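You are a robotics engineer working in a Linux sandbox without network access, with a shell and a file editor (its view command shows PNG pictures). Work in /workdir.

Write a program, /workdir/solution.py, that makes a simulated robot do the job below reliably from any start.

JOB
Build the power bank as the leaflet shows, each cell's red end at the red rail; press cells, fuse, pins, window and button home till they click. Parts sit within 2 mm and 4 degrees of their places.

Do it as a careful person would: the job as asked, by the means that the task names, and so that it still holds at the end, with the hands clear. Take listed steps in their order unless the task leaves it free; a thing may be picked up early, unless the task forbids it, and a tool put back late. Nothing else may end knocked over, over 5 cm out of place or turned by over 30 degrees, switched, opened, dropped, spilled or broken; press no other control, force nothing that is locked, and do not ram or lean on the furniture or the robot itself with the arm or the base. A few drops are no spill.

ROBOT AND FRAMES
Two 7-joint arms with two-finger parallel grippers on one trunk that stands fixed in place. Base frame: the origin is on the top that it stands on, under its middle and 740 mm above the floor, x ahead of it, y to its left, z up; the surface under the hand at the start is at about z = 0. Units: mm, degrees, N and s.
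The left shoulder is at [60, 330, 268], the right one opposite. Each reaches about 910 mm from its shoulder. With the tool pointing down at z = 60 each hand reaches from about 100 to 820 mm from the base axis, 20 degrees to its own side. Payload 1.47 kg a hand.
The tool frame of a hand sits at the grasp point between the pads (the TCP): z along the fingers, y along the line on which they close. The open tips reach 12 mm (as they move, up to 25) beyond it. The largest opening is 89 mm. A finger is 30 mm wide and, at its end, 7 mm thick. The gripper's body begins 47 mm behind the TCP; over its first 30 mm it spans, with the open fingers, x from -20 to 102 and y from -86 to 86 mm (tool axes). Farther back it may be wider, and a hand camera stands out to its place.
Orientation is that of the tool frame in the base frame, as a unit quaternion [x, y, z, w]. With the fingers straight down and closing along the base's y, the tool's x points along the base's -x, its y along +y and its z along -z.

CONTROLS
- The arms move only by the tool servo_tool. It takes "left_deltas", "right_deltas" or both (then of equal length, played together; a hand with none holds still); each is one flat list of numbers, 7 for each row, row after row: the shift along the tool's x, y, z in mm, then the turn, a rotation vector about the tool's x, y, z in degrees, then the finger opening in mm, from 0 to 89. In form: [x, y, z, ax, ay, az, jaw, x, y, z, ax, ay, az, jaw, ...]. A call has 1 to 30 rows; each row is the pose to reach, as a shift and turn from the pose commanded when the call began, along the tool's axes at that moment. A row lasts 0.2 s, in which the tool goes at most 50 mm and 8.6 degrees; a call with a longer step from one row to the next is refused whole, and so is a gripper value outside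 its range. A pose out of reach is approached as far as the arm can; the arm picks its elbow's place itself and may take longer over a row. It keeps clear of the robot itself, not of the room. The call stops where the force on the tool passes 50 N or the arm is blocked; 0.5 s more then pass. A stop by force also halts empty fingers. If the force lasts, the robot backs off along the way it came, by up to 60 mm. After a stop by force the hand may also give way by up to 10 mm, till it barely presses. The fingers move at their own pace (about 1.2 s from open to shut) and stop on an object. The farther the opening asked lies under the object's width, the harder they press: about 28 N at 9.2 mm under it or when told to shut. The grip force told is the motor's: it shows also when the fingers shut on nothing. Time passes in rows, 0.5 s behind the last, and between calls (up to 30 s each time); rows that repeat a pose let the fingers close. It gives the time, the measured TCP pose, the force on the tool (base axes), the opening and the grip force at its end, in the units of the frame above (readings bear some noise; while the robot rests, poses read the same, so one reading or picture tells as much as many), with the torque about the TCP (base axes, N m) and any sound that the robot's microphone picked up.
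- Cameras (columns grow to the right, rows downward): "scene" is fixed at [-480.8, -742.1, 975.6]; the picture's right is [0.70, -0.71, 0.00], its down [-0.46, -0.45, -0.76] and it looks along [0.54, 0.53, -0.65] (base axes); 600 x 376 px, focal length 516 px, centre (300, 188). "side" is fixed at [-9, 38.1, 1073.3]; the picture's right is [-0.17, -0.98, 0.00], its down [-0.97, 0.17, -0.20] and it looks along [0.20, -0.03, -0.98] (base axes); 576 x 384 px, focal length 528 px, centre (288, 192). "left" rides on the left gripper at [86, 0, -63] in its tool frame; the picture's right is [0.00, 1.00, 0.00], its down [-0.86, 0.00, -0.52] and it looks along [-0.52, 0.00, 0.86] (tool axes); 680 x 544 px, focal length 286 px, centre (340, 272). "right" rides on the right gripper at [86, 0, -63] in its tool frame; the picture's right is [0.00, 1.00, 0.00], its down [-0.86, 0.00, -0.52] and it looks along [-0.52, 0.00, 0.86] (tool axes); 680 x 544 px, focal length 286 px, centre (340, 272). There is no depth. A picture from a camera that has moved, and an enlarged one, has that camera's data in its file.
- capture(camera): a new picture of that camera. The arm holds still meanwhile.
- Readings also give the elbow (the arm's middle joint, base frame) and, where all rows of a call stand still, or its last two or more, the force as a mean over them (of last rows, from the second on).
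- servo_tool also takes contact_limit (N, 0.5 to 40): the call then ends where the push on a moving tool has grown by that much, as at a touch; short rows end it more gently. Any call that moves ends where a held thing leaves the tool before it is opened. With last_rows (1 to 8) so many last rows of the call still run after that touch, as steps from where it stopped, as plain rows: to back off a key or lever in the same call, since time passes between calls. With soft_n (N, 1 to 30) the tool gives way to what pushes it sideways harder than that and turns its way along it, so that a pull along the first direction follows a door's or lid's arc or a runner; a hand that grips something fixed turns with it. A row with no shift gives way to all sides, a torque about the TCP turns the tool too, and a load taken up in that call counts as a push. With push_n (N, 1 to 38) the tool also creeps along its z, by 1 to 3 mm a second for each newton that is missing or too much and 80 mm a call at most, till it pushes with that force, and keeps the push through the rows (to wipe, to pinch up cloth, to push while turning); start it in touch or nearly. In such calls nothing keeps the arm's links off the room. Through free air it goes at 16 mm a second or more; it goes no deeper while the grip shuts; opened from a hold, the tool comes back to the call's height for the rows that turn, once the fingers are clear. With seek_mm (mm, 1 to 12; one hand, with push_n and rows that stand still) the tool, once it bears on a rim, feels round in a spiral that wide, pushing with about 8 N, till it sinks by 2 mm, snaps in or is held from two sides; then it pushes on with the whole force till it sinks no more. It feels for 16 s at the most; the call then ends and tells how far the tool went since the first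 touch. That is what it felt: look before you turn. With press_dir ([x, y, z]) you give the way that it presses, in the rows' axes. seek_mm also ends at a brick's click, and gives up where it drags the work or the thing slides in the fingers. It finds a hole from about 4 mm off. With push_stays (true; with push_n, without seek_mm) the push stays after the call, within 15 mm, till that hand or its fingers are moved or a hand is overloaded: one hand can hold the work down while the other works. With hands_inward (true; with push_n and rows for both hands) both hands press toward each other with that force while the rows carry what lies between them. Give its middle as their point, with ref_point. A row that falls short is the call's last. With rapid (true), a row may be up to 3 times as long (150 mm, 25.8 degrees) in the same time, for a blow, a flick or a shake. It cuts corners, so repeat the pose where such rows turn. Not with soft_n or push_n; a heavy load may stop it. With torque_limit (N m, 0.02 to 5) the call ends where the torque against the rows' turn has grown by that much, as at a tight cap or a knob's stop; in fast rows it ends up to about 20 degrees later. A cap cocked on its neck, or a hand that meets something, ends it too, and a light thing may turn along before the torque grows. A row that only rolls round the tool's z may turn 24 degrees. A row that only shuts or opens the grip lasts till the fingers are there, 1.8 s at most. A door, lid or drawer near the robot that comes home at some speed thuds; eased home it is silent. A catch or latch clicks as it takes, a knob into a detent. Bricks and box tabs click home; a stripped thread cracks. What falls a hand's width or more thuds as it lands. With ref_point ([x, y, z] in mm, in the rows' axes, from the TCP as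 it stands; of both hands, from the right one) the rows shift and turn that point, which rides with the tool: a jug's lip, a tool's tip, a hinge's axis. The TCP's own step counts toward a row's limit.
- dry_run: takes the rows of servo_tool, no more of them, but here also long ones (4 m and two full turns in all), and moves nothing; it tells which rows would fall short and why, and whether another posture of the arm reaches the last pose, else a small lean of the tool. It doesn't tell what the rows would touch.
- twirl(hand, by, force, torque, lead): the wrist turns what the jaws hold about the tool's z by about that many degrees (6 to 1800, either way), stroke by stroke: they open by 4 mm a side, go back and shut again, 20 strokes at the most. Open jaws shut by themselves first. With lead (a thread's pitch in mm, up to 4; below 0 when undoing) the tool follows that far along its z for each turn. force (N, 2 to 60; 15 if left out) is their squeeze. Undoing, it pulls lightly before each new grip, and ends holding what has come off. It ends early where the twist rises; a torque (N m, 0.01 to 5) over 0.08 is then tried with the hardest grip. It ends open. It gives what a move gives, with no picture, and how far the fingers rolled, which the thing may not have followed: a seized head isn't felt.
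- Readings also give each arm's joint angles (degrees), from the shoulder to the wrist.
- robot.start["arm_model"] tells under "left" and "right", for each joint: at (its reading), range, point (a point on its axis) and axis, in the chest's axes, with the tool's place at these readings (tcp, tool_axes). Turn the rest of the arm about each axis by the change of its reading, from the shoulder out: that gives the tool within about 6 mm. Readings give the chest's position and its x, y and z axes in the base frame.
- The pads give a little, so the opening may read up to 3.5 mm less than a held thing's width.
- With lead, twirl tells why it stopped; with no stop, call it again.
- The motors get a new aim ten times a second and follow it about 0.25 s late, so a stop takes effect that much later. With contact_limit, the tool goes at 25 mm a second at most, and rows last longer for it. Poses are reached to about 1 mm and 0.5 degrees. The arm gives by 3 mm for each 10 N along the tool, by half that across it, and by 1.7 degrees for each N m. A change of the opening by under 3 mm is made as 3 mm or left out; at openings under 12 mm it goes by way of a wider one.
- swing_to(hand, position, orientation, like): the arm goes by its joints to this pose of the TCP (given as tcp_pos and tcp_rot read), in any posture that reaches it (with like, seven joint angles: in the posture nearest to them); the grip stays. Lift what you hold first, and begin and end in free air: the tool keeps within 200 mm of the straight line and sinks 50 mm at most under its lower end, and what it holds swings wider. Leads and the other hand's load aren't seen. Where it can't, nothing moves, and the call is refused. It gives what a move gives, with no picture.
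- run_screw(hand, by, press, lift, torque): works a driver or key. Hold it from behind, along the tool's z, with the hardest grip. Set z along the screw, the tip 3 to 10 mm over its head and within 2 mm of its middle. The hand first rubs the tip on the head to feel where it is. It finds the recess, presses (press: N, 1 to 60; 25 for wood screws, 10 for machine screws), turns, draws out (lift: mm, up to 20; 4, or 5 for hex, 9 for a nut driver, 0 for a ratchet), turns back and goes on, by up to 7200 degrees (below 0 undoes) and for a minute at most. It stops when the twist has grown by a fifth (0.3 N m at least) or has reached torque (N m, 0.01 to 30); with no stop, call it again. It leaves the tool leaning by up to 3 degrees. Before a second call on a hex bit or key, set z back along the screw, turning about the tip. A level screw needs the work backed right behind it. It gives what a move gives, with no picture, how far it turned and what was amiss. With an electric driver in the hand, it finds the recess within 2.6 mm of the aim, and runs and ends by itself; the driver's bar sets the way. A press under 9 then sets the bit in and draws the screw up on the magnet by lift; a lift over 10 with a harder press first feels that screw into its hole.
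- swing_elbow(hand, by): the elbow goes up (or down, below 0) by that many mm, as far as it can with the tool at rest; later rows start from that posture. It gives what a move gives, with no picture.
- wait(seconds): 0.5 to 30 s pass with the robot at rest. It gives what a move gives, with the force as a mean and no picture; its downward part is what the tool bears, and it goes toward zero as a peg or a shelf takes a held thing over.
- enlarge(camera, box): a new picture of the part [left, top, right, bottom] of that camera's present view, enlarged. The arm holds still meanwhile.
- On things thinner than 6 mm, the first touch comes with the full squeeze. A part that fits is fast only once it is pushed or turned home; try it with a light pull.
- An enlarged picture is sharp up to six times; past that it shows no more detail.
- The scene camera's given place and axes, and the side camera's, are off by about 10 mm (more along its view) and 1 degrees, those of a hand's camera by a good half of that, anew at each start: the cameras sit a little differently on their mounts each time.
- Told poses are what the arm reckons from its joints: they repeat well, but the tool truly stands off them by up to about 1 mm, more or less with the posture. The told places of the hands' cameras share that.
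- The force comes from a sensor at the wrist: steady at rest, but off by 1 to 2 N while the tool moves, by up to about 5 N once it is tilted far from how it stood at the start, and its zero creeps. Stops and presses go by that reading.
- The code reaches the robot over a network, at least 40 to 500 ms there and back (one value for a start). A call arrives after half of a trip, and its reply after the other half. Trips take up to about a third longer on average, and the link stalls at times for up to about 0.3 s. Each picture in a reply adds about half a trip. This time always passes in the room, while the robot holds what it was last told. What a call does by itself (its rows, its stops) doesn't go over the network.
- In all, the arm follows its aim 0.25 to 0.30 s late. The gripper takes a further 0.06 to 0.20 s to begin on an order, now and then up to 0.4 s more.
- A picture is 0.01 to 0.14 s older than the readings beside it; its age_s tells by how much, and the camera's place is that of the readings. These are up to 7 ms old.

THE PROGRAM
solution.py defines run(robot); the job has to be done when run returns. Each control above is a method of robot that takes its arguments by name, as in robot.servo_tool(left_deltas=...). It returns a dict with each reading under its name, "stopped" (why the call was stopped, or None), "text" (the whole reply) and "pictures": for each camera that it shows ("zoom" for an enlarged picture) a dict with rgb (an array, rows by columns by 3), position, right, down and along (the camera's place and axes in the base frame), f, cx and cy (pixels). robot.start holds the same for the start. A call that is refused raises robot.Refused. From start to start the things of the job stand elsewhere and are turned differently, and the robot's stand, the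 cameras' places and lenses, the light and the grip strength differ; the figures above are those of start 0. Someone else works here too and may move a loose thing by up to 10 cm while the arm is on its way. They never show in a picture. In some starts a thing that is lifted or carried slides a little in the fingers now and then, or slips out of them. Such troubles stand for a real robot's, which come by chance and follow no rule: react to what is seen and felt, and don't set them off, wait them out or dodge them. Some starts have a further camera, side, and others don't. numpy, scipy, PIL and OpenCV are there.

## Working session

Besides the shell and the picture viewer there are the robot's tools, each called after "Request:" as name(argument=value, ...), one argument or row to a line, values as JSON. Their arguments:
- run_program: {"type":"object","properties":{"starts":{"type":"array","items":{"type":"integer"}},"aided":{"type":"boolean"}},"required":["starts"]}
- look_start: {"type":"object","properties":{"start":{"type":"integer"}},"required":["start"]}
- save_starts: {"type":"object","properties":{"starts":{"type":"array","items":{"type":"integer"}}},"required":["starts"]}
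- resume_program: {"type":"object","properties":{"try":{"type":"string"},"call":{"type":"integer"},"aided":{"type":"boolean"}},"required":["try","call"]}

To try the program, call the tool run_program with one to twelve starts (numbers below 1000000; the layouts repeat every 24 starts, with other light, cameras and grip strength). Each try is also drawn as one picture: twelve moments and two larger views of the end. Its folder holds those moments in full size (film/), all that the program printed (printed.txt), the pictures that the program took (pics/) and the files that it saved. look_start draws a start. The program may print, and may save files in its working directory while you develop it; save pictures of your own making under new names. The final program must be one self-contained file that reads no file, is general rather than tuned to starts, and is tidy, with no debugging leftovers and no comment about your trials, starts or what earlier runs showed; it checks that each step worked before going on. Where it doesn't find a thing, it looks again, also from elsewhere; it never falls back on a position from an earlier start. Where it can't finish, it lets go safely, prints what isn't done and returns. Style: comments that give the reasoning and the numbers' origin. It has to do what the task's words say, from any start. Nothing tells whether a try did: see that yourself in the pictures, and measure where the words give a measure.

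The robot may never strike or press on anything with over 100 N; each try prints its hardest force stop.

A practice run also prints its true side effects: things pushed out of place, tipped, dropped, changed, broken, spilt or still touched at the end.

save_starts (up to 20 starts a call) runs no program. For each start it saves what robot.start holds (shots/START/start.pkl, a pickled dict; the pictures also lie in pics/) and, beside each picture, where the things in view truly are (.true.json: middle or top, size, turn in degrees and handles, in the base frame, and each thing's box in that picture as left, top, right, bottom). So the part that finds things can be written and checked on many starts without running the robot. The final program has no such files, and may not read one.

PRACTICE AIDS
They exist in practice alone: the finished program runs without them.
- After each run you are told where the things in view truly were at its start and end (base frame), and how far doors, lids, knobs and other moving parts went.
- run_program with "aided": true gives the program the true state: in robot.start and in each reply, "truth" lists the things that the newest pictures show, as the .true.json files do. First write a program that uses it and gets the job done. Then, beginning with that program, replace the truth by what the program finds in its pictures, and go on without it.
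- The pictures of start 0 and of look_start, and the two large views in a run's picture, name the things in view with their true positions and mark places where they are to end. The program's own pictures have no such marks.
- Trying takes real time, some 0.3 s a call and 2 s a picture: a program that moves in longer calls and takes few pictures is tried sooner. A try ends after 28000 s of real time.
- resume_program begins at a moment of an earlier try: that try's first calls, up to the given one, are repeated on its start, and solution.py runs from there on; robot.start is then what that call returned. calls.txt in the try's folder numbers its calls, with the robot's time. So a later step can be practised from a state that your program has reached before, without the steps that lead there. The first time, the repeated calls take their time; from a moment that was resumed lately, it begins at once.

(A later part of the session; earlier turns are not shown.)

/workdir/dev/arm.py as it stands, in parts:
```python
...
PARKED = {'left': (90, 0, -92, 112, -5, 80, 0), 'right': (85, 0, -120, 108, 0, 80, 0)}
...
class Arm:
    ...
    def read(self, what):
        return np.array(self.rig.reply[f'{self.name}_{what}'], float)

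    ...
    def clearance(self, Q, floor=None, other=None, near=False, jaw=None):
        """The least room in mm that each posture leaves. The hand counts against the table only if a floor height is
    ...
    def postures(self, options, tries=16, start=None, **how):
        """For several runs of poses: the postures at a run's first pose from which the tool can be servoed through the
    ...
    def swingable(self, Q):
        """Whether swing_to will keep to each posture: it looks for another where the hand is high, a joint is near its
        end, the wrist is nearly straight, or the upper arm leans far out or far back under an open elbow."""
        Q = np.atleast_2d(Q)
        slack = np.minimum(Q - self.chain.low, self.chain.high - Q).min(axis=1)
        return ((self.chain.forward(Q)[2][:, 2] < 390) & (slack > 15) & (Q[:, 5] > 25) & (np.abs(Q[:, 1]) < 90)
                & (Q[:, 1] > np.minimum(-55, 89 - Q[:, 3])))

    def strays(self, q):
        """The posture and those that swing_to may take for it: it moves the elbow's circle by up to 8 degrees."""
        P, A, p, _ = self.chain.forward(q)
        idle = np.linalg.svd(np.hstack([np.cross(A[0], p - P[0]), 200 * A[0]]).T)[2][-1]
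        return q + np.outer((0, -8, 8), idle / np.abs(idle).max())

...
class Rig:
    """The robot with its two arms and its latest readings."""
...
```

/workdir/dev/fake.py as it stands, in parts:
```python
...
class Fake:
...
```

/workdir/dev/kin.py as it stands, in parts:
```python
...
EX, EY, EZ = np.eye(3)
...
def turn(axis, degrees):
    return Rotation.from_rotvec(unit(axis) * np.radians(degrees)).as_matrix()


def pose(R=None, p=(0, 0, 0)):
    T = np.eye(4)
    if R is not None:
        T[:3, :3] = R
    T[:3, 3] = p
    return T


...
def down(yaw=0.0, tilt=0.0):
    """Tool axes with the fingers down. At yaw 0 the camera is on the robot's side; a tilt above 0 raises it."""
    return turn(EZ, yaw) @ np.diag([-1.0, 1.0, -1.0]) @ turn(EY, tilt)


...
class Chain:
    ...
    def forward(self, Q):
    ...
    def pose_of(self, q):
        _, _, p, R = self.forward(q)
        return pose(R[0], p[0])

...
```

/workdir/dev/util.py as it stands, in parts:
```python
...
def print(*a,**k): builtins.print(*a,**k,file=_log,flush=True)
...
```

```bash
cd /workdir; cat runs/028_start16/log.txt | cut -c1-200 | head -70
```

```text
right mount [ 3.85  3.9  -1.36] [ 0.3   0.1  -0.05] slack [0. 0. 0.]
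SWING OFF right [  85.    0. -120.  108.    0.   80.  135.] [-11.6  -0.6  11.8  -0.2  -0.4   0.1   0.2]
PARK OFF right [-11.6  -0.6  11.8  -0.2  -0.4   0.1   0.2]
left mount [0.02 3.88 0.39] [ 0.05  0.42 -0.31] slack [0. 0. 0.]
SWING OFF right [ 71.   1. -59. 127.   5.  82. 147.] [ 13.9   0.  -13.1   0.2   0.   -0.1  -0.3]
found case 0.79 [220.02 -76.36  10.84]
  not case 0.79 [220.02 -76.36  -1.66]
right mount [ 3.66  4.   -1.55] [ 0.45  0.05 -0.05] slack [0.12 0.08 0.18]
SWING OFF right [  85.    0. -120.  108.    0.   80.    6.] [-15.9  -0.5  16.1  -0.2  -0.4   0.1   0. ]
PARK OFF right [-15.9  -0.5  16.1  -0.2  -0.4   0.1   0.3]
left mount [0.36 3.67 0.99] [-0.3   0.52 -0.33] slack [0.09 0.09 0.14]
found parts tray 0.5 [257.62 184.8    8.24]
found lid tray 0.61 [ 257.74 -312.62    3.51]
  not lid tray 0.36 [256.68 194.08   1.23]
  not lid tray 0.35 [258.25 173.07  -0.73]
found lid 0.83 [ 310.06 -313.29   17.08]
found pad 0.9 [ 228.06 -312.75   12.78]
  not pad 0.9 [ 228.02 -312.77   10.28]
found pad 0.89 [ 183.03 -312.55   12.69]
found cell 0.86 [313.19  95.23  13.39]
found cell 0.82 [313.59 131.5   13.44]
found cell 0.81 [313.16 239.28  13.52]
found cell 0.77 [318.81 395.45   7.07]
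found cell 0.76 [312.95 202.67  13.1 ]
found cell 0.76 [312.72 166.58  13.96]
found pin 0.93 [383.97 327.94   6.43]
found pin 0.91 [204.21 261.77  10.08]
found pin 0.91 [167.37 117.5   10.2 ]
found pin 0.9 [377.06 254.6    9.66]
  not pin 0.38 [ 443.19 -181.76   10.33]
  not pin 0.35 [441.42 -11.74  13.59]
  not pin 0.34 [444.56  -5.04  15.74]
  not pin 0.32 [455.49  75.06  14.05]
found button 0.75 [147.06 -24.26   5.18]
found torch 0.81 [152.47 379.22   7.32]
  not torch 0.41 [145.5   47.9   -1.94]
  not torch 0.34 [148.06  45.39   0.17]
found fuse 0.92 [145.31  42.18   2.28]
  not fuse 0.92 [142.59  43.2    2.3 ]
found board 0.53 [164.51 325.21   8.76]
  not board 0.52 [164.21 325.9   -0.07]
  not board 0.52 [164.21 325.9   -0.07]
  not board 0.52 [164.21 325.9   -0.07]
  not board 0.51 [164.2  325.81  -0.15]
  not board 0.37 [191.91  95.43  -0.29]
  not board 0.31 [163.9  318.53  -1.07]
found window 0.75 [186.03  94.76   9.01]
  not window 0.34 [ 456.38 -162.47    3.  ]
  not window 0.33 [ 214.01 -462.97    3.05]
  not window 0.32 [329.94  97.54   2.86]
  not window 0.32 [476.51  62.79   1.68]
  not window 0.31 [ 339.63 -220.49    6.28]
  not window 0.31 [ 339.63 -220.49    6.28]
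  not window 0.3 [ 338.32 -213.07    3.33]
==== 0 board call 79 clock 105 real 112 cpu 33 rss 263
settle board 2 [np.float64(0.71), np.float64(0.71), np.float64(0.8), np.float64(0.8), np.float64(0.8)]
inspect board 0.8 [164.51 325.21   8.76] [163.5  325.81   7.46] tilt 0.0
SWING OFF left [ 91.   1. -77. 101.  22. 125.  20.] [-14.7  -0.8  14.4   0.5  -0.6  -0.9   0.6]
drag board right 38 [41.35 15.05  0.  ] [-0.34  0.   -0.94] [ 0.94 -0.   -0.34]
hover board 0.65 [ 1.04 -0.16 -1.17 -0.04 -0.1  -0.5 ] lean 20.0 p024
approach [ -8.35  16.75 -37.89] #93 167.5 right [164.5, 308.9, 76.3] F [-0.1, 0.1, 0.0] gap 0.0 22.8 ["right hand out of reach, approached as far as the arm can: row 8 (row 8: the arm would meet the r
dragged #94 170.5 right [206.1, 324.2, 75.0] F [0.0, 0.2, 0.0] gap 0.0 22.6 
SWING OFF left [ 93.  -3. -22. 127. -13.  67. 138.] [10.5 -0.4 -9.7 -0.2 -1.2  0.   0.9]
gone board [211.24 324.2    6.29]
found board 0.49 [164.45 326.04   8.04]
  not board 0.49 [164.5  326.11   0.37]
  not board 0.49 [164.5  326.11   0.37]
  not board 0.31 [164.28 318.94  -0.72]
settle board 2 [np.float64(0.74), np.float64(0.74), np.float64(0.83), np.float64(0.83), np.float64(0.83)]
inspect board 0.83 [164.45 326.04   8.04] [163.65 325.82   7.47] tilt 0.0
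```

```bash
cd /workdir; grep -m2 -n "out of reach" runs/028_start16/log.txt | cut -c1-900; grep -c "out of reach" runs/*/log.txt | grep -v ":0"; python3 dev/sm.py 028_start13; sed -n '/==== 10/,$p' runs/028_start13/log.txt | cut -c1-220 | grep -v "  not\|push\|ease" | head -70
```

```text
61:approach [ -8.35  16.75 -37.89] #93 167.5 right [164.5, 308.9, 76.3] F [-0.1, 0.1, 0.0] gap 0.0 22.8 ["right hand out of reach, approached as far as the arm can: row 8 (row 8: the arm would meet the robot's body; short by 5.0 mm and 0.0 degrees)"]
73:approach [ -9.84  20.52 -38.44] #137 246.1 right [163.3, 305.1, 77.5] F [0.1, 0.2, -0.1] gap 0.0 22.3 ["right hand out of reach, approached as far as the arm can: row 10 (row 10: the arm would meet the robot's body; short by 5.0 mm and 0.0 degrees)"]
runs/028_start13/log.txt:6
runs/028_start16/log.txt:29
# 028_start13 
0 boa c87: i72 R20 (1:0N z0.4) o3.9
1 tor c116: i82 R37 PUT_DOWN hold68/80[1,-1,7]p031 i76 L14 (1:0N z-0.2) o3.3
2 fus c181: i95 i93 R80 PUT_DOWN i98 R59 HAND_OVER hold70/79[2,-1,-1]p055 (4:8N z-0.1) o2.9 (6:11N z5.3) * (1:8N z2.4)
3 cel c324: i77 L17 o6.5 home65p064 (6:10N z4.4) * (1:7N z3.3)
4 cel c373: i80 L16 o6.5 home62p071 (6:8N z4.7) * (1:7N z3.0)
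5 cel c413: i91 L16 o6.5 home66p078 (6:8N z4.0) * (1:8N z2.9)
6 cel c454: i94 L16 o6.8 home70p085 (6:9N z5.6) * (1:7N z4.0)
7 cel c494: i94 L17 o6.2 home66p092 (6:9N z4.7) * (1:7N z3.0)
8 cel c534: i87 L18 o6.3 home63p099 (6:9N z3.1) * (1:7N z1.7)
9 pad c574: i97 L14 !!585 servo_tool [] stopped in row 1 (left hand): the arm was blocked (forearm on something outside); the commanded pose is now the measured one <FAILED the left arm was stopped on its way: stopped in row 1> i99 L22 <FAILED the fingers met something at the pad> i98 L14 o1.8
10 pad c722: i94 L21 !!736 servo_tool [] stopped in row 2 (left hand): the arm was blocked (forearm on something outside); the commanded pose is now the measured one <FAILED the left arm was stopped on its way: stopped in row 2> i99 i59 L27 hov67 <FAILED the fingers met something at the pad> i61 L30 <FAILED the fingers met something at the pad> i85 hov53 i65 L29 hov60 <FAILED the fingers met something at the pad> i76
==== 10 pad call 722 clock 1309 real 767 cpu 134 rss 264
SWING OFF left [ 72.  -2. -66. 116.  -4.  97.  16.] [-19.9   0.5  20.1  -0.2   0.1  -0.5  -0.5]
settle pad 2 [np.float64(0.9), np.float64(0.58), np.float64(0.58), np.float64(0.57), np.float64(0.94), np.float64(0.94), np.float64(0.94)]
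inspect pad 0.94 [ 184.19 -309.71   13.23] [ 184.52 -309.07   12.92] tilt 0.0
plan [(20.9, 'left', 12.0, 10), (21.7, 'left', 12.0, 10), (24.9, 'left', 12.0, 2), (25.7, 'left', 12.0, 2), (26.1, 'left', 12.0, 10)] picks 12 {'left': 28, 'right': 26}
SWING OFF right [  85.    0. -120.  108.    0.   80.   -4.] [-13.3   0.1  13.3  -0.1   0.2   0.1  -0.4]
PARK OFF right [-13.3   0.1  13.3  -0.1   0.2   0.1  -0.2]
   !! 736 servo_tool [] stopped in row 2 (left hand): the arm was blocked (forearm on something outside); the commanded pose is now the measured one
FAILED the left arm was stopped on its way: stopped in row 2 (left hand): the arm was blocked (forearm on something outside); the commanded pose is now the measured one
settle pad 2 [np.float64(0.94), np.float64(0.83), np.float64(0.83), np.float64(0.83), np.float64(0.99), np.float64(0.99), np.float64(0.99)]
inspect pad 0.99 [ 184.52 -309.07   12.92] [ 184.26 -309.56   13.52] tilt 0.0
drag pad left 24 [ 21.45 -18.     0.  ] [-0.3  -0.17 -0.94] [ 0.81  0.47 -0.34]
hover pad 0.92 [-0.01  0.14 -0.34  0.03 -0.02 -0.1 ] lean 20.0 p128
approach [-2.05  0.36 -3.33] #780 1414.8 left [179.3, -312.7, 43.6] F [-0.1, 1.1, 1.4] gap 0.0 21.8 ['hardest press of base, trunk or arm so far: 116 N', 'stops so far: 2', "stopped in row 6 (left hand): the force on the
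dragged #781 1417.3 left [200.8, -330.2, 41.8] F [-0.1, 1.0, 0.6] gap 0.0 22.1 ['hardest press of base, trunk or arm so far: 116 N', 'stops so far: 2']
SWING OFF right [  85.    0. -120.  108.    0.   80. -140.] [-9.7  0.1  9.6 -0.1  0.4  0.1 -0.1]
PARK OFF right [-9.7  0.1  9.6 -0.1  0.4  0.1 -0.1]
SWING OFF left [ 93.  -2. -22. 125. -13.  68. 137.] [ 14.1   0.2 -13.5  -0.6  -0.3  -0.2   1. ]
SWING OFF left [ 90.   0. -92. 112.  -5.  80. 140.] [-23.4   0.6  23.1  -0.3   0.5   0.3  -0.8]
PARK OFF left [-23.4   0.6  23.1  -0.3   0.5   0.3  -0.8]
settle pad 2 [np.float64(0.59), np.float64(0.44), np.float64(0.38), np.float64(0.44), np.float64(0.55), np.float64(0.51), np.float64(0.55)]
inspect pad 0.59 [ 205.25 -327.63   13.18] [ 201.21 -321.78    7.06] tilt 4.0
plan [(27.4, 'left', 12.0, 10), (27.8, 'left', 12.0, 10), (28.9, 'left', 12.0, 10), (28.9, 'left', 12.0, 10), (31.4, 'left', 12.0, 2)] picks 10 {'left': 28, 'right': 25}
SWING OFF right [  85.    0. -120.  108.    0.   80.   -1.] [-10.3   0.3  10.1   0.1   0.4  -0.1  -0.6]
PARK OFF right [-10.3   0.3  10.1   0.1   0.4  -0.1  -0.4]
grasp left 12.0 [-7.5   0.   25.58] [ 0. -0. -1.]
hover pad 0.67 [-0.59 -0.15 -0.09 -0.02 -0.    0.17] lean 4.0 p135
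approach [0.16 0.23 0.43] #830 1494.0 left [202.5, -314.9, 38.7] F [0.2, 0.5, 0.4] gap 18.0 0.1 ['hardest press of base, trunk or arm so far: 116 N', 'stops so far: 2']
approach [-0.6   0.27 -5.78] #831 1495.5 left [202.4, -315.6, 35.9] F [0.0, 0.6, 0.6] gap 18.0 0.0 ["left hand out of reach, approached as far as the arm can: row 3 (row 3: the arm would meet the robot's body; short by 6
FAILED the fingers met something at the pad
settle pad 2 [np.float64(0.55), np.float64(0.61), np.float64(0.6), np.float64(0.6), np.float64(0.43), np.float64(0.51), np.float64(0.43)]
inspect pad 0.61 [ 200.62 -321.93    6.96] [ 201.45 -321.66    6.42] tilt 0.0
plan [(30.1, 'left', 12.0, 10), (32.0, 'left', 12.0, 10), (32.3, 'left', 12.0, 10), (32.6, 'left', 12.0, 10), (34.1, 'left', 12.0, 2)] picks 9 {'left': 28, 'right': 26}
SWING OFF right [  85.    0. -120.  108.    0.   80.   11.] [-8.1 -0.2  8.1 -0.2 -0.2  0.2 -0.3]
PARK OFF right [-8.1 -0.2  8.1 -0.2 -0.2  0.2  0.1]
grasp left 12.0 [ 0.    0.   26.38] [ 0.  0. -1.]
hover pad 0.7 [-0.37  0.48 -0.06 -0.01 -0.    0.05] lean 0.0 p142
approach [ -0.38   0.26 -12.86] #877 1575.6 left [200.8, -320.8, 52.1] F [0.1, 0.7, 0.3] gap 18.0 0.0 ["left hand out of reach, approached as far as the arm can: row 6 (row 6: the arm would meet the robot's body; short b
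FAILED the fingers met something at the pad
SWING OFF right [  85.    0. -120.  108.    0.   80. -140.] [-12.9   0.2  12.6   0.1   0.5  -0.1  -0.4]
PARK OFF right [-12.9   0.2  12.6   0.1   0.5  -0.1  -0.4]
settle pad 2 [np.float64(0.85), np.float64(0.77), np.float64(0.77), np.float64(0.77), np.float64(0.53), np.float64(0.53), np.float64(0.53)]
inspect pad 0.85 [ 201.08 -321.18    6.36] [ 200.43 -321.72    9.48] tilt 16.0
SWING OFF right [  85.    0. -120.  108.    0.   80. -116.] [-10.1  -0.8  10.6  -0.3  -0.8   0.3   0. ]
PARK OFF right [-10.1  -0.8  10.6  -0.3  -0.8   0.3   0.5]
drag pad left 46 [ 3.47 19.7   0.  ] [-0.17 -0.3  -0.94] [ 0.47  0.81 -0.34]
hover pad 0.53 [ 1.11  0.42  0.15 -0.08  0.01 -0.2 ] lean 20.0 p149
approach [-2.55  0.93 -6.06] #927 1658.8 left [199.6, -326.5, 42.9] F [1.0, 0.6, 1.6] gap 0.0 20.1 ['hardest press of base, trunk or arm so far: 116 N', 'stops so far: 2', "stopped in row 6 (left hand): the force on the 
dragged #928 1660.9 left [202.6, -306.1, 41.1] F [0.1, 1.2, 0.4] gap 0.0 20.4 ['hardest press of base, trunk or arm so far: 116 N', 'stops so far: 2']
SWING OFF right [  85.    0. -120.  108.    0.   80. -125.] [-11.8   0.6  11.6   0.2   0.5  -0.1  -0.7]
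PARK OFF right [-11.8   0.6  11.6   0.2   0.5  -0.1  -0.4]
settle pad 2 [np.float64(0.6), np.float64(0.64), np.float64(0.62), np.float64(0.65), np.float64(0.34), np.float64(0.51), np.float64(0.54)]
inspect pad 0.65 [ 205.18 -301.65    9.64] [ 202.18 -306.5     6.46] tilt 0.0
plan [(29.2, 'left', 12.0, 10), (29.6, 'left', 12.0, 10), (29.6, 'left', 12.0, 10), (29.8, 'left', 12.0, 10), (33.2, 'left', 12.0, 2)] picks 10 {'left': 28, 'right': 25}
SWING OFF right [  85.    0. -120.  108.    0.   80.  -14.] [-10.1  -0.1  10.   -0.1   0.1   0.1   0.5]
PARK OFF right [-10.1  -0.1  10.   -0.1   0.1   0.1   0. ]
grasp left 12.0 [12.65  0.   25.63] [-0.26 -0.   -0.97]
hover pad 0.6 [-0.48 -0.03  0.23 -0.   -0.01 -0.  ] lean 15.0 p156
approach [-0.33 -0.63 -0.11] #978 1738.9 left [201.2, -310.1, 41.1] F [0.4, 0.8, 0.2] gap 18.0 0.1 ['hardest press of base, trunk or arm so far: 116 N', 'stops so far: 2']
approach [-0.09 -0.07 -3.48] #979 1740.6 left [201.8, -311.3, 35.6] F [0.3, 1.1, 0.4] gap 18.0 0.0 ["left hand out of reach, approached as far as the arm can: row 4 (row 4: the arm would meet the robot's body; short by 3
FAILED the fingers met something at the pad
SWING OFF left [  90.    0.  -92.  112.   -5.   80. -140.] [-13.6  -0.1  13.6   0.    0.2   0.    0.2]
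PARK OFF left [-13.6  -0.1  13.6   0.    0.2   0.    0.2]
settle pad 2 [np.float64(0.62), np.float64(0.67), np.float64(0.66), np.float64(0.69), np.float64(0.65), np.float64(0.66), np.float64(0.76)]
inspect pad 0.76 [ 201.7  -306.53    6.69] [ 205.5  -313.38   13.27] tilt 0.0
plan [(14.8, 'left', 12.0, 10), (15.5, 'left', 12.0, 10), (18.8, 'left', 12.0, 2), (19.5, 'left', 12.0, 2), (21.2, 'left', 12.0, 10)] picks 13 {'left': 28, 'right': 26}
SWING OFF right [  85.    0. -120.  108.    0.   80.  -20.] [-13.4  -0.8  13.7  -0.3  -0.6   0.4   0.3]
PARK OFF right [-13.4  -0.8  13.7  -0.3  -0.6   0.4   0.7]
grasp left 12.0 [11.15  0.   24.13] [-0.26 -0.   -0.97]
hover pad 0.71 [-3.53  0.39 -0.61  0.1  -0.02 -0.11] lean 15.0 p163
```

```bash
cd /workdir; grep -A1 "^truth" runs/028_start13/log.txt | grep -v "^--" | cut -c1-170 | head -70
```

```text
truth set_board board off [ 0.43 -0.39 -1.14] tilt 0 0 yaw -90.0 -90 g [0.3 0.  1. ]
hold board 0.81 [-0.41  0.27  0.67] or 0.81 [-0.54  0.52  1.07] gap 32.0 p025
truth set_board board off [ 0.85 -0.32 -0.38] tilt 1 0 yaw -90.0 -90 g [ 0.3 -0.   1. ]
hold board 0.74 [ 0.08 -0.31 -0.72] or 0.76 [ 0.29 -0.59 -0.91] gap 32.0 p026
truth put_torch torch off [-0.75  0.17  0.15] tilt 0 0 yaw 30.0 30 g [0.3 0.  1. ]
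hold torch 0.68 [-0.15  0.1   0.49] or 0.8 [ 1.1  -1.16  7.4 ] gap 26.0 p031
truth set_torch torch off [ 0.46 -0.46 -0.5 ] tilt 0 0 yaw -90.0 -90 g [-0.3 -0.   1. ]
hold torch 0.8 [ 0.26 -0.23 -0.19] or 0.79 [ 0.78 -0.63  0.61] gap 15.9 p035
truth set_torch torch off [ 0.05 -0.12 -0.22] tilt 1 0 yaw -90.0 -90 g [-0.3  0.   1. ]
hold torch 0.88 [0.14 0.   0.33] or 0.89 [ 0.52 -0.19  1.37] gap 15.9 p036
truth put_fuse fuse off [0.26 0.24 0.13] tilt 90 90 yaw 180.0 180 g [-0.  0.  1.]
hold fuse 0.9 [-0.1  -0.14 -0.14] or 0.9 [-0.26  0.02 -0.17] gap 18.8 p048
truth give_fuse fuse off [-0.6  -0.07 -0.16] tilt 49 49 yaw 155.0 155 g [ 0.7 -0.3  0.7]
hold fuse 0.9 [-0.37 -0.37  0.52] or 0.9 [-0.28 -0.51  1.14] gap 18.8 p052
truth set_fuse fuse off [ 1.35 -0.5  -0.9 ] tilt 1 0 yaw -88.0 -88 g [-0. -0.  1.]
hold fuse 0.7 [ 0.26  0.18 -0.19] or 0.79 [ 1.97 -1.14 -0.57] gap 5.2 p055
truth set_fuse fuse off [ 1.97 -0.05 -1.07] tilt 1 0 yaw -89.0 -89 g [-0.  0.  1.]
hold fuse 0.64 [ 0.15  0.1  -0.19] or 0.64 [11.01 -8.85 14.36] gap 5.2 p056
truth set_cell cell off [-0.16 -0.23  0.86] tilt 0 90 yaw -89.0 135 g [ 0. -0.  1.]
hold cell 0.74 [-0.11  0.8   0.18] or 0.76 [ -0.66   1.25 -12.89] gap 65.2 p062
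truth set_cell cell off [ 0.47  0.06 -0.65] tilt 0 90 yaw -89.0 112 g [0. 0. 1.]
hold cell 0.7 [-0.   -0.13 -0.17] or 0.71 [  0.03  -0.19 -16.94] gap 65.2 p063
truth set_cell cell off [ 0.08 -0.54  0.33] tilt 14 90 yaw -89.0 -108 g [-0. -0.  1.]
hold cell 0.79 [0.3  0.49 0.03] or 0.8 [ 0.2   0.61 -0.31] gap 65.2 p069
truth set_cell cell off [ 0.48 -0.34  0.14] tilt 15 90 yaw -89.0 -7 g [-0.  0.  1.]
hold cell 0.66 [ 0.13  0.13 -0.06] or 0.71 [  0.03  -0.13 -13.7 ] gap 65.2 p070
truth set_cell cell off [ 0.47  0.13 -0.04] tilt 15 90 yaw -89.0 -26 g [-0.  0.  1.]
hold cell 0.76 [0.21 0.37 0.09] or 0.77 [ 0.1   0.53 27.01] gap 65.2 p076
truth set_cell cell off [ 0.53 -0.43 -0.61] tilt 15 90 yaw -89.0 -54 g [-0.  0.  1.]
hold cell 0.71 [ 0.16  0.11 -0.06] or 0.72 [-0.02  0.28 -0.79] gap 65.2 p077
truth set_cell cell off [-0.41  0.43  0.98] tilt 15 90 yaw -89.0 -45 g [-0.  0.  1.]
hold cell 0.69 [0.26 0.89 0.01] or 0.7 [  0.06   1.14 -17.27] gap 65.2 p083
truth set_cell cell off [-0.6  -0.32 -0.11] tilt 15 90 yaw -89.0 20 g [0. 0. 1.]
hold cell 0.7 [-0.03  0.2  -0.01] or 0.72 [-0.32  0.53  7.5 ] gap 65.2 p084
truth set_cell cell off [0.09 0.46 0.59] tilt 15 90 yaw -89.0 31 g [0. 0. 1.]
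hold cell 0.76 [0.19 0.71 0.05] or 0.77 [ 0.05  0.97 21.3 ] gap 65.2 p090
truth set_cell cell off [-0.06  0.04 -0.31] tilt 15 90 yaw -89.0 -96 g [-0. -0.  1.]
hold cell 0.7 [-0.05  0.21  0.02] or 0.71 [-0.49  0.63 17.9 ] gap 65.2 p091
truth set_cell cell off [-0.26 -0.23 -0.09] tilt 15 90 yaw -89.0 -44 g [-0.  0.  1.]
hold cell 0.77 [ 0.08 -0.05 -0.02] or 0.77 [  0.12  -0.04 -17.33] gap 65.2 p097
truth set_cell cell off [ 0.26 -0.48  0.16] tilt 15 90 yaw -89.0 -114 g [-0. -0.  1.]
hold cell 0.68 [0.15 0.15 0.02] or 0.69 [ 0.03  0.32 -4.04] gap 65.2 p098
truth set_pad pad off [-0.44 -0.55  0.1 ] tilt 0 0 yaw 91.0 -89 g [0.3 0.  1. ]
hold pad 0.81 [0.17 0.73 0.15] or 0.86 [ 1.22  1.22 -0.72] gap 11.2 p117
truth set_pad pad off [-0.42 -0.45 -0.53] tilt 1 1 yaw 91.0 -89 g [0.2 0.  1. ]
hold pad 0.87 [-0.8  -0.53 -1.42] or 0.89 [ 0.43 -0.42 -2.19] gap 11.2 p118
```

```bash
cd /workdir; ls runs/028_start3 | head -30; cat runs/028_start3/calls.txt | cut -c1-250 | tail -8; cat runs/028_start3/log.txt | head -20 | cut -c1-250; sed -n '582,586p;733,737p' runs/028_start13/calls.txt | cut -c1-300
```

```text
calls.txt
film
film.png
log.txt
p001_r_.pkl
p001_r_.png
p002_r_.pkl
p002_r_.png
p003_r_.pkl
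p003_r_.png
p004_r_.pkl
p004_r_.png
pics
printed.txt
solution.py
7 15.5 s capture
8 15.8 s enlarge
9 16.0 s enlarge
10 18.0 s servo_tool
11 18.2 s enlarge
12 20.9 s swing_to
13 22.1 s swing_to
14 24.0 s servo_tool
right mount [-6.79 -5.03 -0.14] [ 0.61  0.03 -0.46] slack [0. 0. 0.]
SWING OFF right [  85.    0. -120.  108.    0.   80.  135.] [-11.8   0.7  11.4   0.2   0.7  -0.1  -0.2]
PARK OFF right [-11.8   0.7  11.4   0.2   0.7  -0.1  -0.4]
   !! 14 servo_tool [] stopped in row 1 (left hand): the arm was blocked (forearm on something outside); the commanded pose is now the measured one
Traceback (most recent call last):
  File "solution.py", line 2238, in run
    job.calibrate(); job.survey()
    ~~~~~~~~~~~~~^^
  File "solution.py", line 1255, in calibrate
    hand.find_fingers()
    ~~~~~~~~~~~~~~~~~^^
  File "solution.py", line 1074, in find_fingers
    self.travel([pose(down(0, -38), BEFORE_WALL[self.name])])
    ~~~~~~~~~~~^^^^^^^^^^^^^^^^^^^^^^^^^^^^^^^^^^^^^^^^^^^^^^
  File "solution.py", line 866, in travel
    if self.swing_near(q) and self.glide(poses, **how):
       ~~~~~~~~~~~~~~~^^^
  File "solution.py", line 842, in swing_near
    self.glide([self.chain.pose_of(out)])
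    ~~~~~~~~~~^^^^^^^^^^^^^^^^^^^^^^^^^^^
582 1094.5 s enlarge
583 1098.5 s swing_to
584 1100.5 s servo_tool
585 1102.9 s servo_tool
586 1104.4 s swing_to
733 1363.2 s servo_tool
734 1363.6 s enlarge
735 1364.2 s enlarge
736 1364.8 s enlarge
737 1365.4 s enlarge
```

```bash
cd /workdir/dev; cat park.py lay.py fake.py dry.py base.py; grep -n "dry_run" *.py | head
```

```text
from fake import *
f=Fake(2); rig=Rig(f); L,R=rig.arms; R.park(); R.jaw=30; L.jaw=30
targets=[(x,y) for x in (135,180,240) for y in (200,270,340,410)]; sets=[]
for xy in targets:
    lean=lambda t: turn(np.cross(EZ,np.r_[xy,0]-(60,-330,0)),-t)
    c,r,Q=R.postures([[pose(lean(t)@down(yaw),(*xy,25))] for yaw in range(0,360,60) for t in (0,15,30)],other=False); sets.append((c,r,Q))
print([len(set(r)) for c,r,Q in sets])
res=[]
for p in [(x,y,z) for x in (250,350,450,520) for y in (300,380,430) for z in (250,380,480)]:
  for t in (0,-30,-60):
    c,r,Q=L.postures([[pose(down(0,t),p)]],other=False,floor=60)
    for ci,q in list(zip(c,Q))[:1]:
        if ci>60: continue
        n=[len(set(r[R.clearance(Q2,other=q)>15])) if len(r) else 0 for _,r,Q2 in sets]; res.append((sum(np.minimum(n,6)),p,t,int(ci),n,q))
for r in sorted(res,key=lambda r:-r[0])[:8]: print(r)
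import sys; sys.path.insert(0,'/workdir/dev')
from fake import *
from job import *
import job,arm,find,eye,time
for m in (job,arm,find,eye): m.TAG=['']; m.brief=lambda *a:0; m.SWINGS=[]
def layout(n):
    J=Job(Fake(n)); s=J
    for t,(name,T) in zip(s.things,pickle.load(open(f'/workdir/dev/found/{n}.pkl','rb'))):
        low=apply(T,t.points)[:,2].min(); t.put(T)
        if 'tray' in name or name=='case': t.put(t.levelled(T,0)); continue
        on=np.isfinite(depth_to([(x.solids,x.T) for x in s.trays],t.place+100*EZ,-EZ[None])[0])
        lv=min([l for l in t.levels if (l>0)==on] or t.levels,key=lambda l:abs(l-low))
        if name=='pad': lv=11
        F=t.levelled(T,lv)
        if angle_between(F,T)>(8 if name in('pin','button') else 12): F=shift(z=max(0,-low))@T
        t.put(F)
    for h in J.rig.arms: J.rig.reply=J.rig.robot.put(h.name,np.array(PARKED[h.name],float)); h.aim=h.T; h.parked=True
    return J
import pickle,json,glob,numpy as np
from arm import *
np.set_printoptions(precision=1,suppress=True,linewidth=200)
class Fake:
    class Refused(Exception): pass
    def __init__(s,n=0):
        s.start=pickle.load(open(f'/workdir/shots/{n}/start.pkl','rb')); s.state=dict(s.start); s.ch={h:Chain(s.start,h) for h in('left','right')}; s.calls=0
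        s.start['truth']=[t for f in glob.glob(f'/workdir/shots/{n}/pics/*.true.json') for t in json.load(open(f))['things']]
        s.state.update(stopped=None,text='')
    def put(s,h,q):
        T=s.ch[h].pose_of(q); s.state=dict(s.state); s.state.update({h+'_tcp_pos':T[:3,3],h+'_tcp_rot':Rotation.from_matrix(T[:3,:3]).as_quat(),h+'_joint angles':q}); s.calls+=1; return s.state
    def swing_to(s,hand,position,orientation,like):
        q,ok=s.ch[hand].solve(pose(Rotation.from_quat(orientation).as_matrix(),position),like); assert ok[0]; s.state['clock']+=4; return s.put(hand,q[0])
    def servo_tool(s,**k):
        for h in s.ch:
            if h+'_deltas' in k:
                q=np.array(s.state[h+'_joint angles']); T=s.ch[h].pose_of(q)
                for r in np.reshape(k[h+'_deltas'],(-1,7)):
                    q,ok=s.ch[h].solve(T@pose(Rotation.from_rotvec(r[3:6],degrees=True).as_matrix(),r[:3]),q); q=q[0]; s.state['clock']+=.2
                s.state[h+'_finger_gap']=r[6]; s.put(h,q)
        return s.state
    def capture(s,camera): return {**s.state,'pictures':{camera:s.shot(camera)}}
    def shot(s,c):
        p=dict(s.start['pictures'][c]); T=lambda st: pose(Rotation.from_quat(st[c+'_tcp_rot']).as_matrix(),st[c+'_tcp_pos'])
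        C=T(s.state)@inv(T(s.start))@pose(np.array([p['right'],p['down'],p['along']]).T,p['position']); p.update(right=C[:3,0],down=C[:3,1],along=C[:3,2],position=C[:3,3]); return p
    def enlarge(s,camera,box): return {**s.state,'pictures':{'zoom':s.shot(camera)}}
import sys,os,time,traceback,re
from fake import *
def one(n):
    d=f'/tmp/dry/{n}'; os.makedirs(d,exist_ok=True); os.chdir(d)
    g={}; exec(compile(open('/workdir/solution.py').read(),'/workdir/solution.py','exec'),g)
    robot=Fake(n); J=g['Job']; H=g['Hand']
    class P:
        screens=property(lambda s:[1,2])
    J.check_hold=J.sight_case=J.hover=lambda *a,**k:None; J.at_home=lambda *a:1; P.name='p000'
    g['match']=lambda solids,poses,*a,**k:[(1,poses[0])]; P.T=np.eye(4); g['fit']=lambda solids,T,*a,**k:(T,1.0); g['agreement']=lambda *a,**k:[0.9]; H.picture=lambda h,*a:(lambda p:(setattr(p,'eye',(h.T@h.mount)[:3,3]),p)[1])(P())
    def survey(s,stray=0):
        if s.seats or s.case.local is not None: return
        for t,(name,T) in zip(s.things,pickle.load(open(f'/workdir/dev/found/{n}.pkl','rb'))):
            low=apply(T,t.points)[:,2].min(); t.put(T)
            if 'tray' in name or name=='case': t.put(t.levelled(T,0)); continue
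            on=np.isfinite(g['depth_to']([(x.solids,x.T) for x in s.trays],t.place+100*EZ,-EZ[None])[0])
            lv=min([l for l in t.levels if (l>0)==on] or t.levels,key=lambda l:abs(l-low))
            if name=='pad': lv=11
            F=t.levelled(T,lv)
            if angle_between(F,T)>(8 if name in('pin','button') else 12): F=shift(z=max(0,-low))@T
            t.put(F)
    J.calibrate=lambda s:[h.park() for h in s.rig.arms]; J.survey=survey
    def inspect(s,part): s.close_ups(part.place,max(part.radius+10,42))
    J.inspect=inspect
    co=J.close_on; W=[0]
    def close_on(s,part,hand,width,local): W[0]=width; co(s,part,hand,width,local); W[0]=0
    J.close_on=close_on
    st=robot.servo_tool; held={}
    def servo(**k):
        r=st(**k)
        for h in('left','right'):
            if h+'_deltas' in k:
                j=k[h+'_deltas'][6]
                if W[0] and j<W[0]: held[h]=W[0]
                if j>held.get(h,0): held[h]=0
                r[h+'_finger_gap']=max(j,held.get(h,0)-1)
        r['text']='heard: snap' if r['left_finger_gap']==0 or r['right_finger_gap']==0 else ''; return r
    robot.servo_tool=servo
    sw=robot.swing_to; ns=[0]
    def swing(**k): ns[0]+=1; return sw(**k)
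    robot.swing_to=swing
    g['builtins']=type('B',(),{'print':staticmethod(lambda *a,**k:print(*a,**k) if 'file' in k else 0)})
    t0=time.time(); g['run'](robot); log=open('log.txt').read()
    out=''
    for block in log.split('==== ')[1:]:
        name=block.split()[1]; pl=re.findall(r"plan \[\(([\d.]+), '(.)",block); pr=re.findall(r'proceed (.)',block)+['D']*block.count('\ndrag ')+['C']*block.count('\nmove case')+['P']*block.count('PARK OFF')+['N']*block.count('NOWAY')
        out+=name[:3]+':'+''.join(f'{h}{float(c):.0f}' for c,h in pl)+''.join(pr).replace('i','')+('!' if 'FAILED' in block else '')+' '
    err=re.findall(r'\n(\w*(?:Error|Failed|NoWay).*)',log)
    print(n,out,err or '','swings',ns[0],'t',round(time.time()-t0),set(re.findall('FAILED (.*)',log)) or '',flush=True)
if __name__=='__main__':
    from multiprocessing import Pool
    with Pool(2,maxtasksperchild=1) as p: p.map(one,[int(a) for a in sys.argv[1:]],1)
import numpy as np, cv2, pickle
from scipy.spatial.transform import Rotation as Rot
def down(yaw=0., tilt=0.):
    """tool pointing down; yaw 0: tool x along base -x.  tilt: about the tool's y"""
    return Rot.from_euler('z',yaw,degrees=True).as_matrix() @ np.diag([-1.,1,-1]) @ Rot.from_euler('y',tilt,degrees=True).as_matrix()
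class Arm:
    def __init__(s, robot, hand):
        s.r=robot; s.h=hand; s.last=robot.start; s.jaw=s.last[hand+'_finger_gap']
    @property
    def p(s): return np.array(s.last[s.h+'_tcp_pos'],float)
    @property
    def R(s): return Rot.from_quat(s.last[s.h+'_tcp_rot']).as_matrix()
    def go(s,p=None,R=None,jaw=None,step=45,astep=8,**kw):
        p0,R0=s.p,s.R
        p=p0 if p is None else np.array(p,float); R=R0 if R is None else R
        if jaw is not None: s.jaw=jaw
        d=R0.T@(p-p0); rv=Rot.from_matrix(R0.T@R).as_rotvec(degrees=True)
        n=int(max(1,np.ceil(np.linalg.norm(d)/step),np.ceil(np.linalg.norm(rv)/astep)))
        rows=[]
        for i in range(1,n+1): rows+=list(d*i/n)+list(rv*i/n)+[min(89,s.jaw)]
        s.last=s.r.servo_tool(**{s.h+'_deltas':[float(x) for x in rows]},**kw)
        return s.last
def save(name,pic):
    pickle.dump(pic,open(name+'.pkl','wb')); cv2.imwrite(name+'.png',pic['rgb'][...,::-1])
CAMP=np.array([86.,0,-63]); CAMR=np.array([[0,1,0],[-0.857,0,-0.515],[-0.515,0,0.857]]).T
def proj(pic,P):
    d=np.asarray(P,float)-pic['position']; z=d@pic['along']
    return np.stack([pic['cx']+pic['f']*(d@pic['right'])/z, pic['cy']+pic['f']*(d@pic['down'])/z],-1)
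def zoom(robot,h,pic,P,w,name):
    u,v=proj(pic,P); hh=w*0.4
    u=np.clip(u,w/2,680-w/2); v=np.clip(v,hh,544-hh)
    r=robot.enlarge(camera=h,box=[int(u-w/2),int(v-hh),int(u+w/2),int(v+hh)]); save(name,r['pictures']['zoom']); return r['pictures']['zoom']
def cap(robot,h,name):
    p=robot.capture(camera=h)['pictures'][h]; save(name,p); return p
def brief(r,h):
    t=[l for l in r['text'].split('\n') if ':' not in l or l.startswith(('stopped','sound','hardest'))or 'sound' in l]
    print(round(r['clock'],1),h,r[h+'_tcp_pos'],r[h+'_joint angles'],'F',r[h+'_force'],'gap',r[h+'_finger_gap'],r[h+'_finger_force'],t)
```

View /workdir/runs/028_start13/film.png

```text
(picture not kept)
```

```bash
cd /workdir/dev; cat > /tmp/p2.py <<'E'
import sys; sys.path.insert(0,'/workdir/dev')
from fake import *
import arm; arm.SWINGS=[]
f=Fake(2); rig=Rig(f); L,R=rig.arms
def sigma(a,Q):
    P,A,p,_=a.chain.forward(Q); w=P[:,4]
    J=np.concatenate([np.cross(A,w[:,None]-P),200*A],axis=2)
    return np.linalg.svd(J,compute_uv=False)[:,-1]
for q in [(90,0,-92,112,-5,80,0),(90,10,-92,112,-5,80,0),(90,20,-92,112,-5,80,0),(90,0,-70,112,-5,80,0),(90,0,-45,112,-5,80,0),(90,0,0,112,-5,80,0),(-26,-37,18,152,28,36,0),f.start['left_joint angles']]:
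    print(q,sigma(L,np.array([q],float)),L.clearance(np.array([q],float),other=False),L.chain.pose_of(np.array(q,float))[:3,3])
print(np.percentile(sigma(L,L.known),[1,5,10,25,50,75]))
print(L.chain.low,L.chain.high)
rng=np.random.default_rng(0)
for A,B in ((L,R),(R,L)):
    s=A.chain.side; B.jaw=30; A.jaw=89
    targets=[(x,y*s) for x in (150,200,260,350) for y in (200,270,340,410)]; sets=[]
    for xy in targets:
        lean=lambda t: turn(np.cross(EZ,np.r_[xy,0]-(60,-330*s,0)),-t)
        c,r,Q=B.postures([[pose(lean(t)@down(yaw),(*xy,25))] for yaw in range(0,360,60) for t in (0,15,30)],other=False,tries=6); sets.append((c,r,Q))
    print([len(set(r)) for c,r,Q in sets])
    Q=rng.uniform((-30,-60,-150,70,-60,35,0),(150,60,60,170,60,110,0),(60000,7))
    _,_,p,Rr=A.chain.forward(Q)
    ok=(np.abs(Q[:,1])>20)&A.swingable(Q)&(p[:,2]>220)&(Rr[:,2,2]<-0.6)&(p[:,1]*s>280)&(sigma(A,Q)>70)
    Q=Q[ok]; room=np.min([A.clearance(np.c_[Q[:,:6],np.full(len(Q),a)],other=False,floor=60) for a in (-140,-70,0,70,140)],axis=0); Q=Q[room>18]; room=room[room>18]; print(len(Q))
    res=[]
    for q,ro in list(zip(Q,room))[:250]:
        n=[len(set(r[B.clearance(Q2,other=q)>20])) if len(r) else 0 for _,r,Q2 in sets]; res.append((sum(np.minimum(n,8)),int(ro),n,q.round(),A.chain.pose_of(q)[:3,3].round(),sigma(A,q[None]).round()))
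    for r in sorted(res,key=lambda r:-r[0])[:6]: print(r)
    for q in (PARKED[A.name],{'left':(-26,-37,18,152,28,36,0),'right':(6,-45,-50,128,-5,78,0)}[A.name]):
        n=[len(set(r[B.clearance(Q2,other=np.array(q,float))>20])) if len(r) else 0 for _,r,Q2 in sets]; print('old',sum(np.minimum(n,8)),n)
E
export OMP_NUM_THREADS=1 OPENBLAS_NUM_THREADS=1; timeout 550 python3 /tmp/p2.py 2>&1 | sed 's/np.int64(\([0-9]*\))/\1/g'
```

```text
(90, 0, -92, 112, -5, 80, 0) [5.8] [23.9] [481.5 364.6 248.3]
(90, 10, -92, 112, -5, 80, 0) [36.6] [32.2] [481.5 367.6 254.6]
(90, 20, -92, 112, -5, 80, 0) [71.9] [32.2] [481.5 369.4 261.4]
(90, 0, -70, 112, -5, 80, 0) [63.5] [8.3] [463.8 204.2 248.3]
(90, 0, -45, 112, -5, 80, 0) [124.3] [67.5] [372.8  45.3 248.3]
(90, 0, 0, 112, -5, 80, 0) [161.9] [67.5] [ 80.  -92.5 248.4]
(-26, -37, 18, 152, 28, 36, 0) [124.1] [38.7] [459.6 369.5 272.1]
[26.6, -26.3, 2.7, 127.1, 1.2, 79.2, -151.3] [167.8] [3.4] [358.1 157.9 319.1]
[  5.2  16.4  22.2  36.2  97.6 130.7]
[-175. -116. -175.   -3. -175.  -95. -175.] [175. 118. 175. 181. 175. 178. 175.]
[14, 17, 18, 10, 14, 18, 18, 10, 17, 18, 18, 10, 16, 18, 12, 6]
95
(100, 39, [11, 2, 0, 0, 13, 14, 15, 5, 17, 18, 18, 10, 15, 18, 11, 5], array([ 118.,   46., -119.,  133.,    0.,   47.,    0.]), array([507., 359., 331.]), array([154.]))
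(100, 27, [11, 2, 0, 0, 13, 14, 15, 5, 17, 18, 18, 10, 15, 18, 11, 5], array([125., -21.,  48., 138.,  54.,  46.,   0.]), array([-406.,  356.,  232.]), array([122.]))
(100, 48, [11, 2, 0, 0, 13, 14, 15, 5, 17, 18, 18, 10, 15, 12, 11, 5], array([ 102.,   41., -124.,  123.,   40.,   97.,    0.]), array([413., 300., 282.]), array([153.]))
(100, 28, [11, 2, 0, 0, 13, 14, 15, 5, 17, 18, 18, 10, 15, 18, 11, 5], array([146.,  34.,  32.,  73.,  27., 104.,   0.]), array([-455.,  380.,  303.]), array([109.]))
(100, 31, [11, 2, 0, 0, 13, 14, 15, 5, 17, 18, 18, 10, 15, 12, 11, 5], array([ 127.,   35., -130.,  142.,   31.,   55.,    0.]), array([454., 321., 222.]), array([139.]))
(100, 32, [11, 2, 0, 0, 13, 14, 15, 5, 17, 18, 18, 10, 15, 18, 11, 5], array([  98.,   34., -120.,  127.,   49.,   88.,    0.]), array([450., 308., 251.]), array([133.]))
old 100 [11, 2, 0, 0, 13, 14, 15, 5, 17, 18, 18, 10, 15, 18, 11, 5]
old 74 [1, 0, 0, 0, 7, 5, 0, 0, 17, 18, 16, 10, 15, 18, 11, 5]
[18, 18, 18, 12, 17, 18, 18, 12, 18, 18, 18, 12, 18, 18, 12, 6]
2111
(103, 67, [15, 3, 0, 0, 17, 14, 15, 8, 18, 18, 18, 12, 17, 17, 12, 4], array([ 66., -47., -96.,  88., -40.,  89.,   0.]), array([ 369., -775.,  257.]), array([121.]))
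(103, 37, [15, 3, 0, 0, 17, 14, 15, 8, 18, 18, 18, 12, 17, 17, 12, 4], array([ 135.,   38., -133.,  132.,   13.,   59.,    0.]), array([ 468., -298.,  308.]), array([153.]))
(103, 67, [15, 3, 0, 0, 17, 14, 15, 8, 18, 18, 18, 12, 17, 17, 12, 4], array([ 36., -27., -93.,  92., -42.,  96.,   0.]), array([ 116., -822.,  329.]), array([90.]))
(103, 34, [15, 3, 0, 0, 17, 14, 15, 8, 18, 18, 18, 12, 17, 17, 12, 4], array([ 41., -37., -54., 121., -60.,  92.,   0.]), array([ 356., -646.,  328.]), array([146.]))
(103, 55, [15, 3, 0, 0, 17, 14, 15, 8, 18, 18, 18, 12, 17, 17, 12, 4], array([138., -47.,  43., 139.,  47., 101.,   0.]), array([-180., -505.,  257.]), array([154.]))
(103, 67, [15, 3, 0, 0, 17, 14, 15, 8, 18, 18, 18, 12, 17, 17, 12, 4], array([ 37., -21., -81., 115., -23.,  52.,   0.]), array([ 395., -745.,  281.]), array([78.]))
old 103 [15, 3, 0, 0, 17, 14, 15, 8, 18, 18, 18, 12, 17, 17, 12, 4]
old 102 [10, 2, 0, 0, 17, 14, 14, 8, 18, 18, 18, 12, 17, 17, 12, 4]
```

```bash
cd /workdir/dev; cat > /tmp/p3.py <<'E'
exec(open('/tmp/p2.py').read().split('for q in [')[0])
for A,qs in ((L,[(110,35,-115,128,10,60),(110,40,-115,130,10,60),(115,40,-120,130,10,55),(110,35,-118,125,15,65),(105,35,-115,125,15,65)]),(R,[(40,-35,-70,120,-20,80),(45,-35,-70,120,-25,80),(50,-35,-75,120,-30,80),(50,-35,-70,120,-30,80)])):
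  for q in qs:
    Q=np.array([(*q,a) for a in (-140,-70,0,70,140)],float)
    P,_,p,Rr=A.chain.forward(Q)
    print(q,sigma(A,Q)[0].round(),A.clearance(Q,other=False,floor=60).min().round(),A.clearance(np.vstack([A.strays(q) for q in Q]),other=False,floor=60).min().round(),p[0],Rr[0,:,2],'elbow',P[0,3],A.swingable(Q)[0])
E
export OMP_NUM_THREADS=1 OPENBLAS_NUM_THREADS=1; timeout 550 python3 /tmp/p3.py 2>&1
```

```text
(110, 35, -115, 128, 10, 60) 130.0 17.0 15.0 [486.  369.7 262.4] [ 0.1  0.4 -0.9] elbow [ 53.4 172.9 520.9] True
(110, 40, -115, 130, 10, 60) 142.0 23.0 21.0 [474.9 377.  265.1] [ 0.1  0.5 -0.9] elbow [ 46.  152.7 506.9] True
(115, 40, -120, 130, 10, 55) 145.0 32.0 29.0 [494.8 368.6 297.2] [ 0.2  0.5 -0.9] elbow [ 30.  158.3 509.5] True
(110, 35, -118, 125, 15, 65) 134.0 27.0 24.0 [484.5 361.8 279.8] [ 0.1  0.3 -0.9] elbow [ 52.9 175.2 522.3] True
(105, 35, -115, 125, 15, 65) 131.0 26.0 26.0 [482.8 380.5 268.1] [ 0.   0.3 -0.9] elbow [ 67.1 172.9 520.9] True
(40, -35, -70, 120, -20, 80) 127.0 67.0 67.0 [ 368.5 -574.6  254.1] [ 0.   0.2 -1. ] elbow [ -25.7 -466.4  518.6] True
(45, -35, -70, 120, -25, 80) 127.0 67.0 67.0 [ 383.6 -565.8  250.3] [-0.   0.2 -1. ] elbow [ -13.5 -473.3  518.6] True
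(50, -35, -75, 120, -30, 80) 123.0 67.0 67.0 [ 381.9 -579.1  227.8] [-0.1  0.1 -1. ] elbow [  -2.  -482.8  516.1] True
(50, -35, -70, 120, -30, 80) 127.0 67.0 67.0 [ 400.  -556.4  248.2] [-0.1  0.1 -1. ] elbow [  -0.7 -479.2  518.6] True
```

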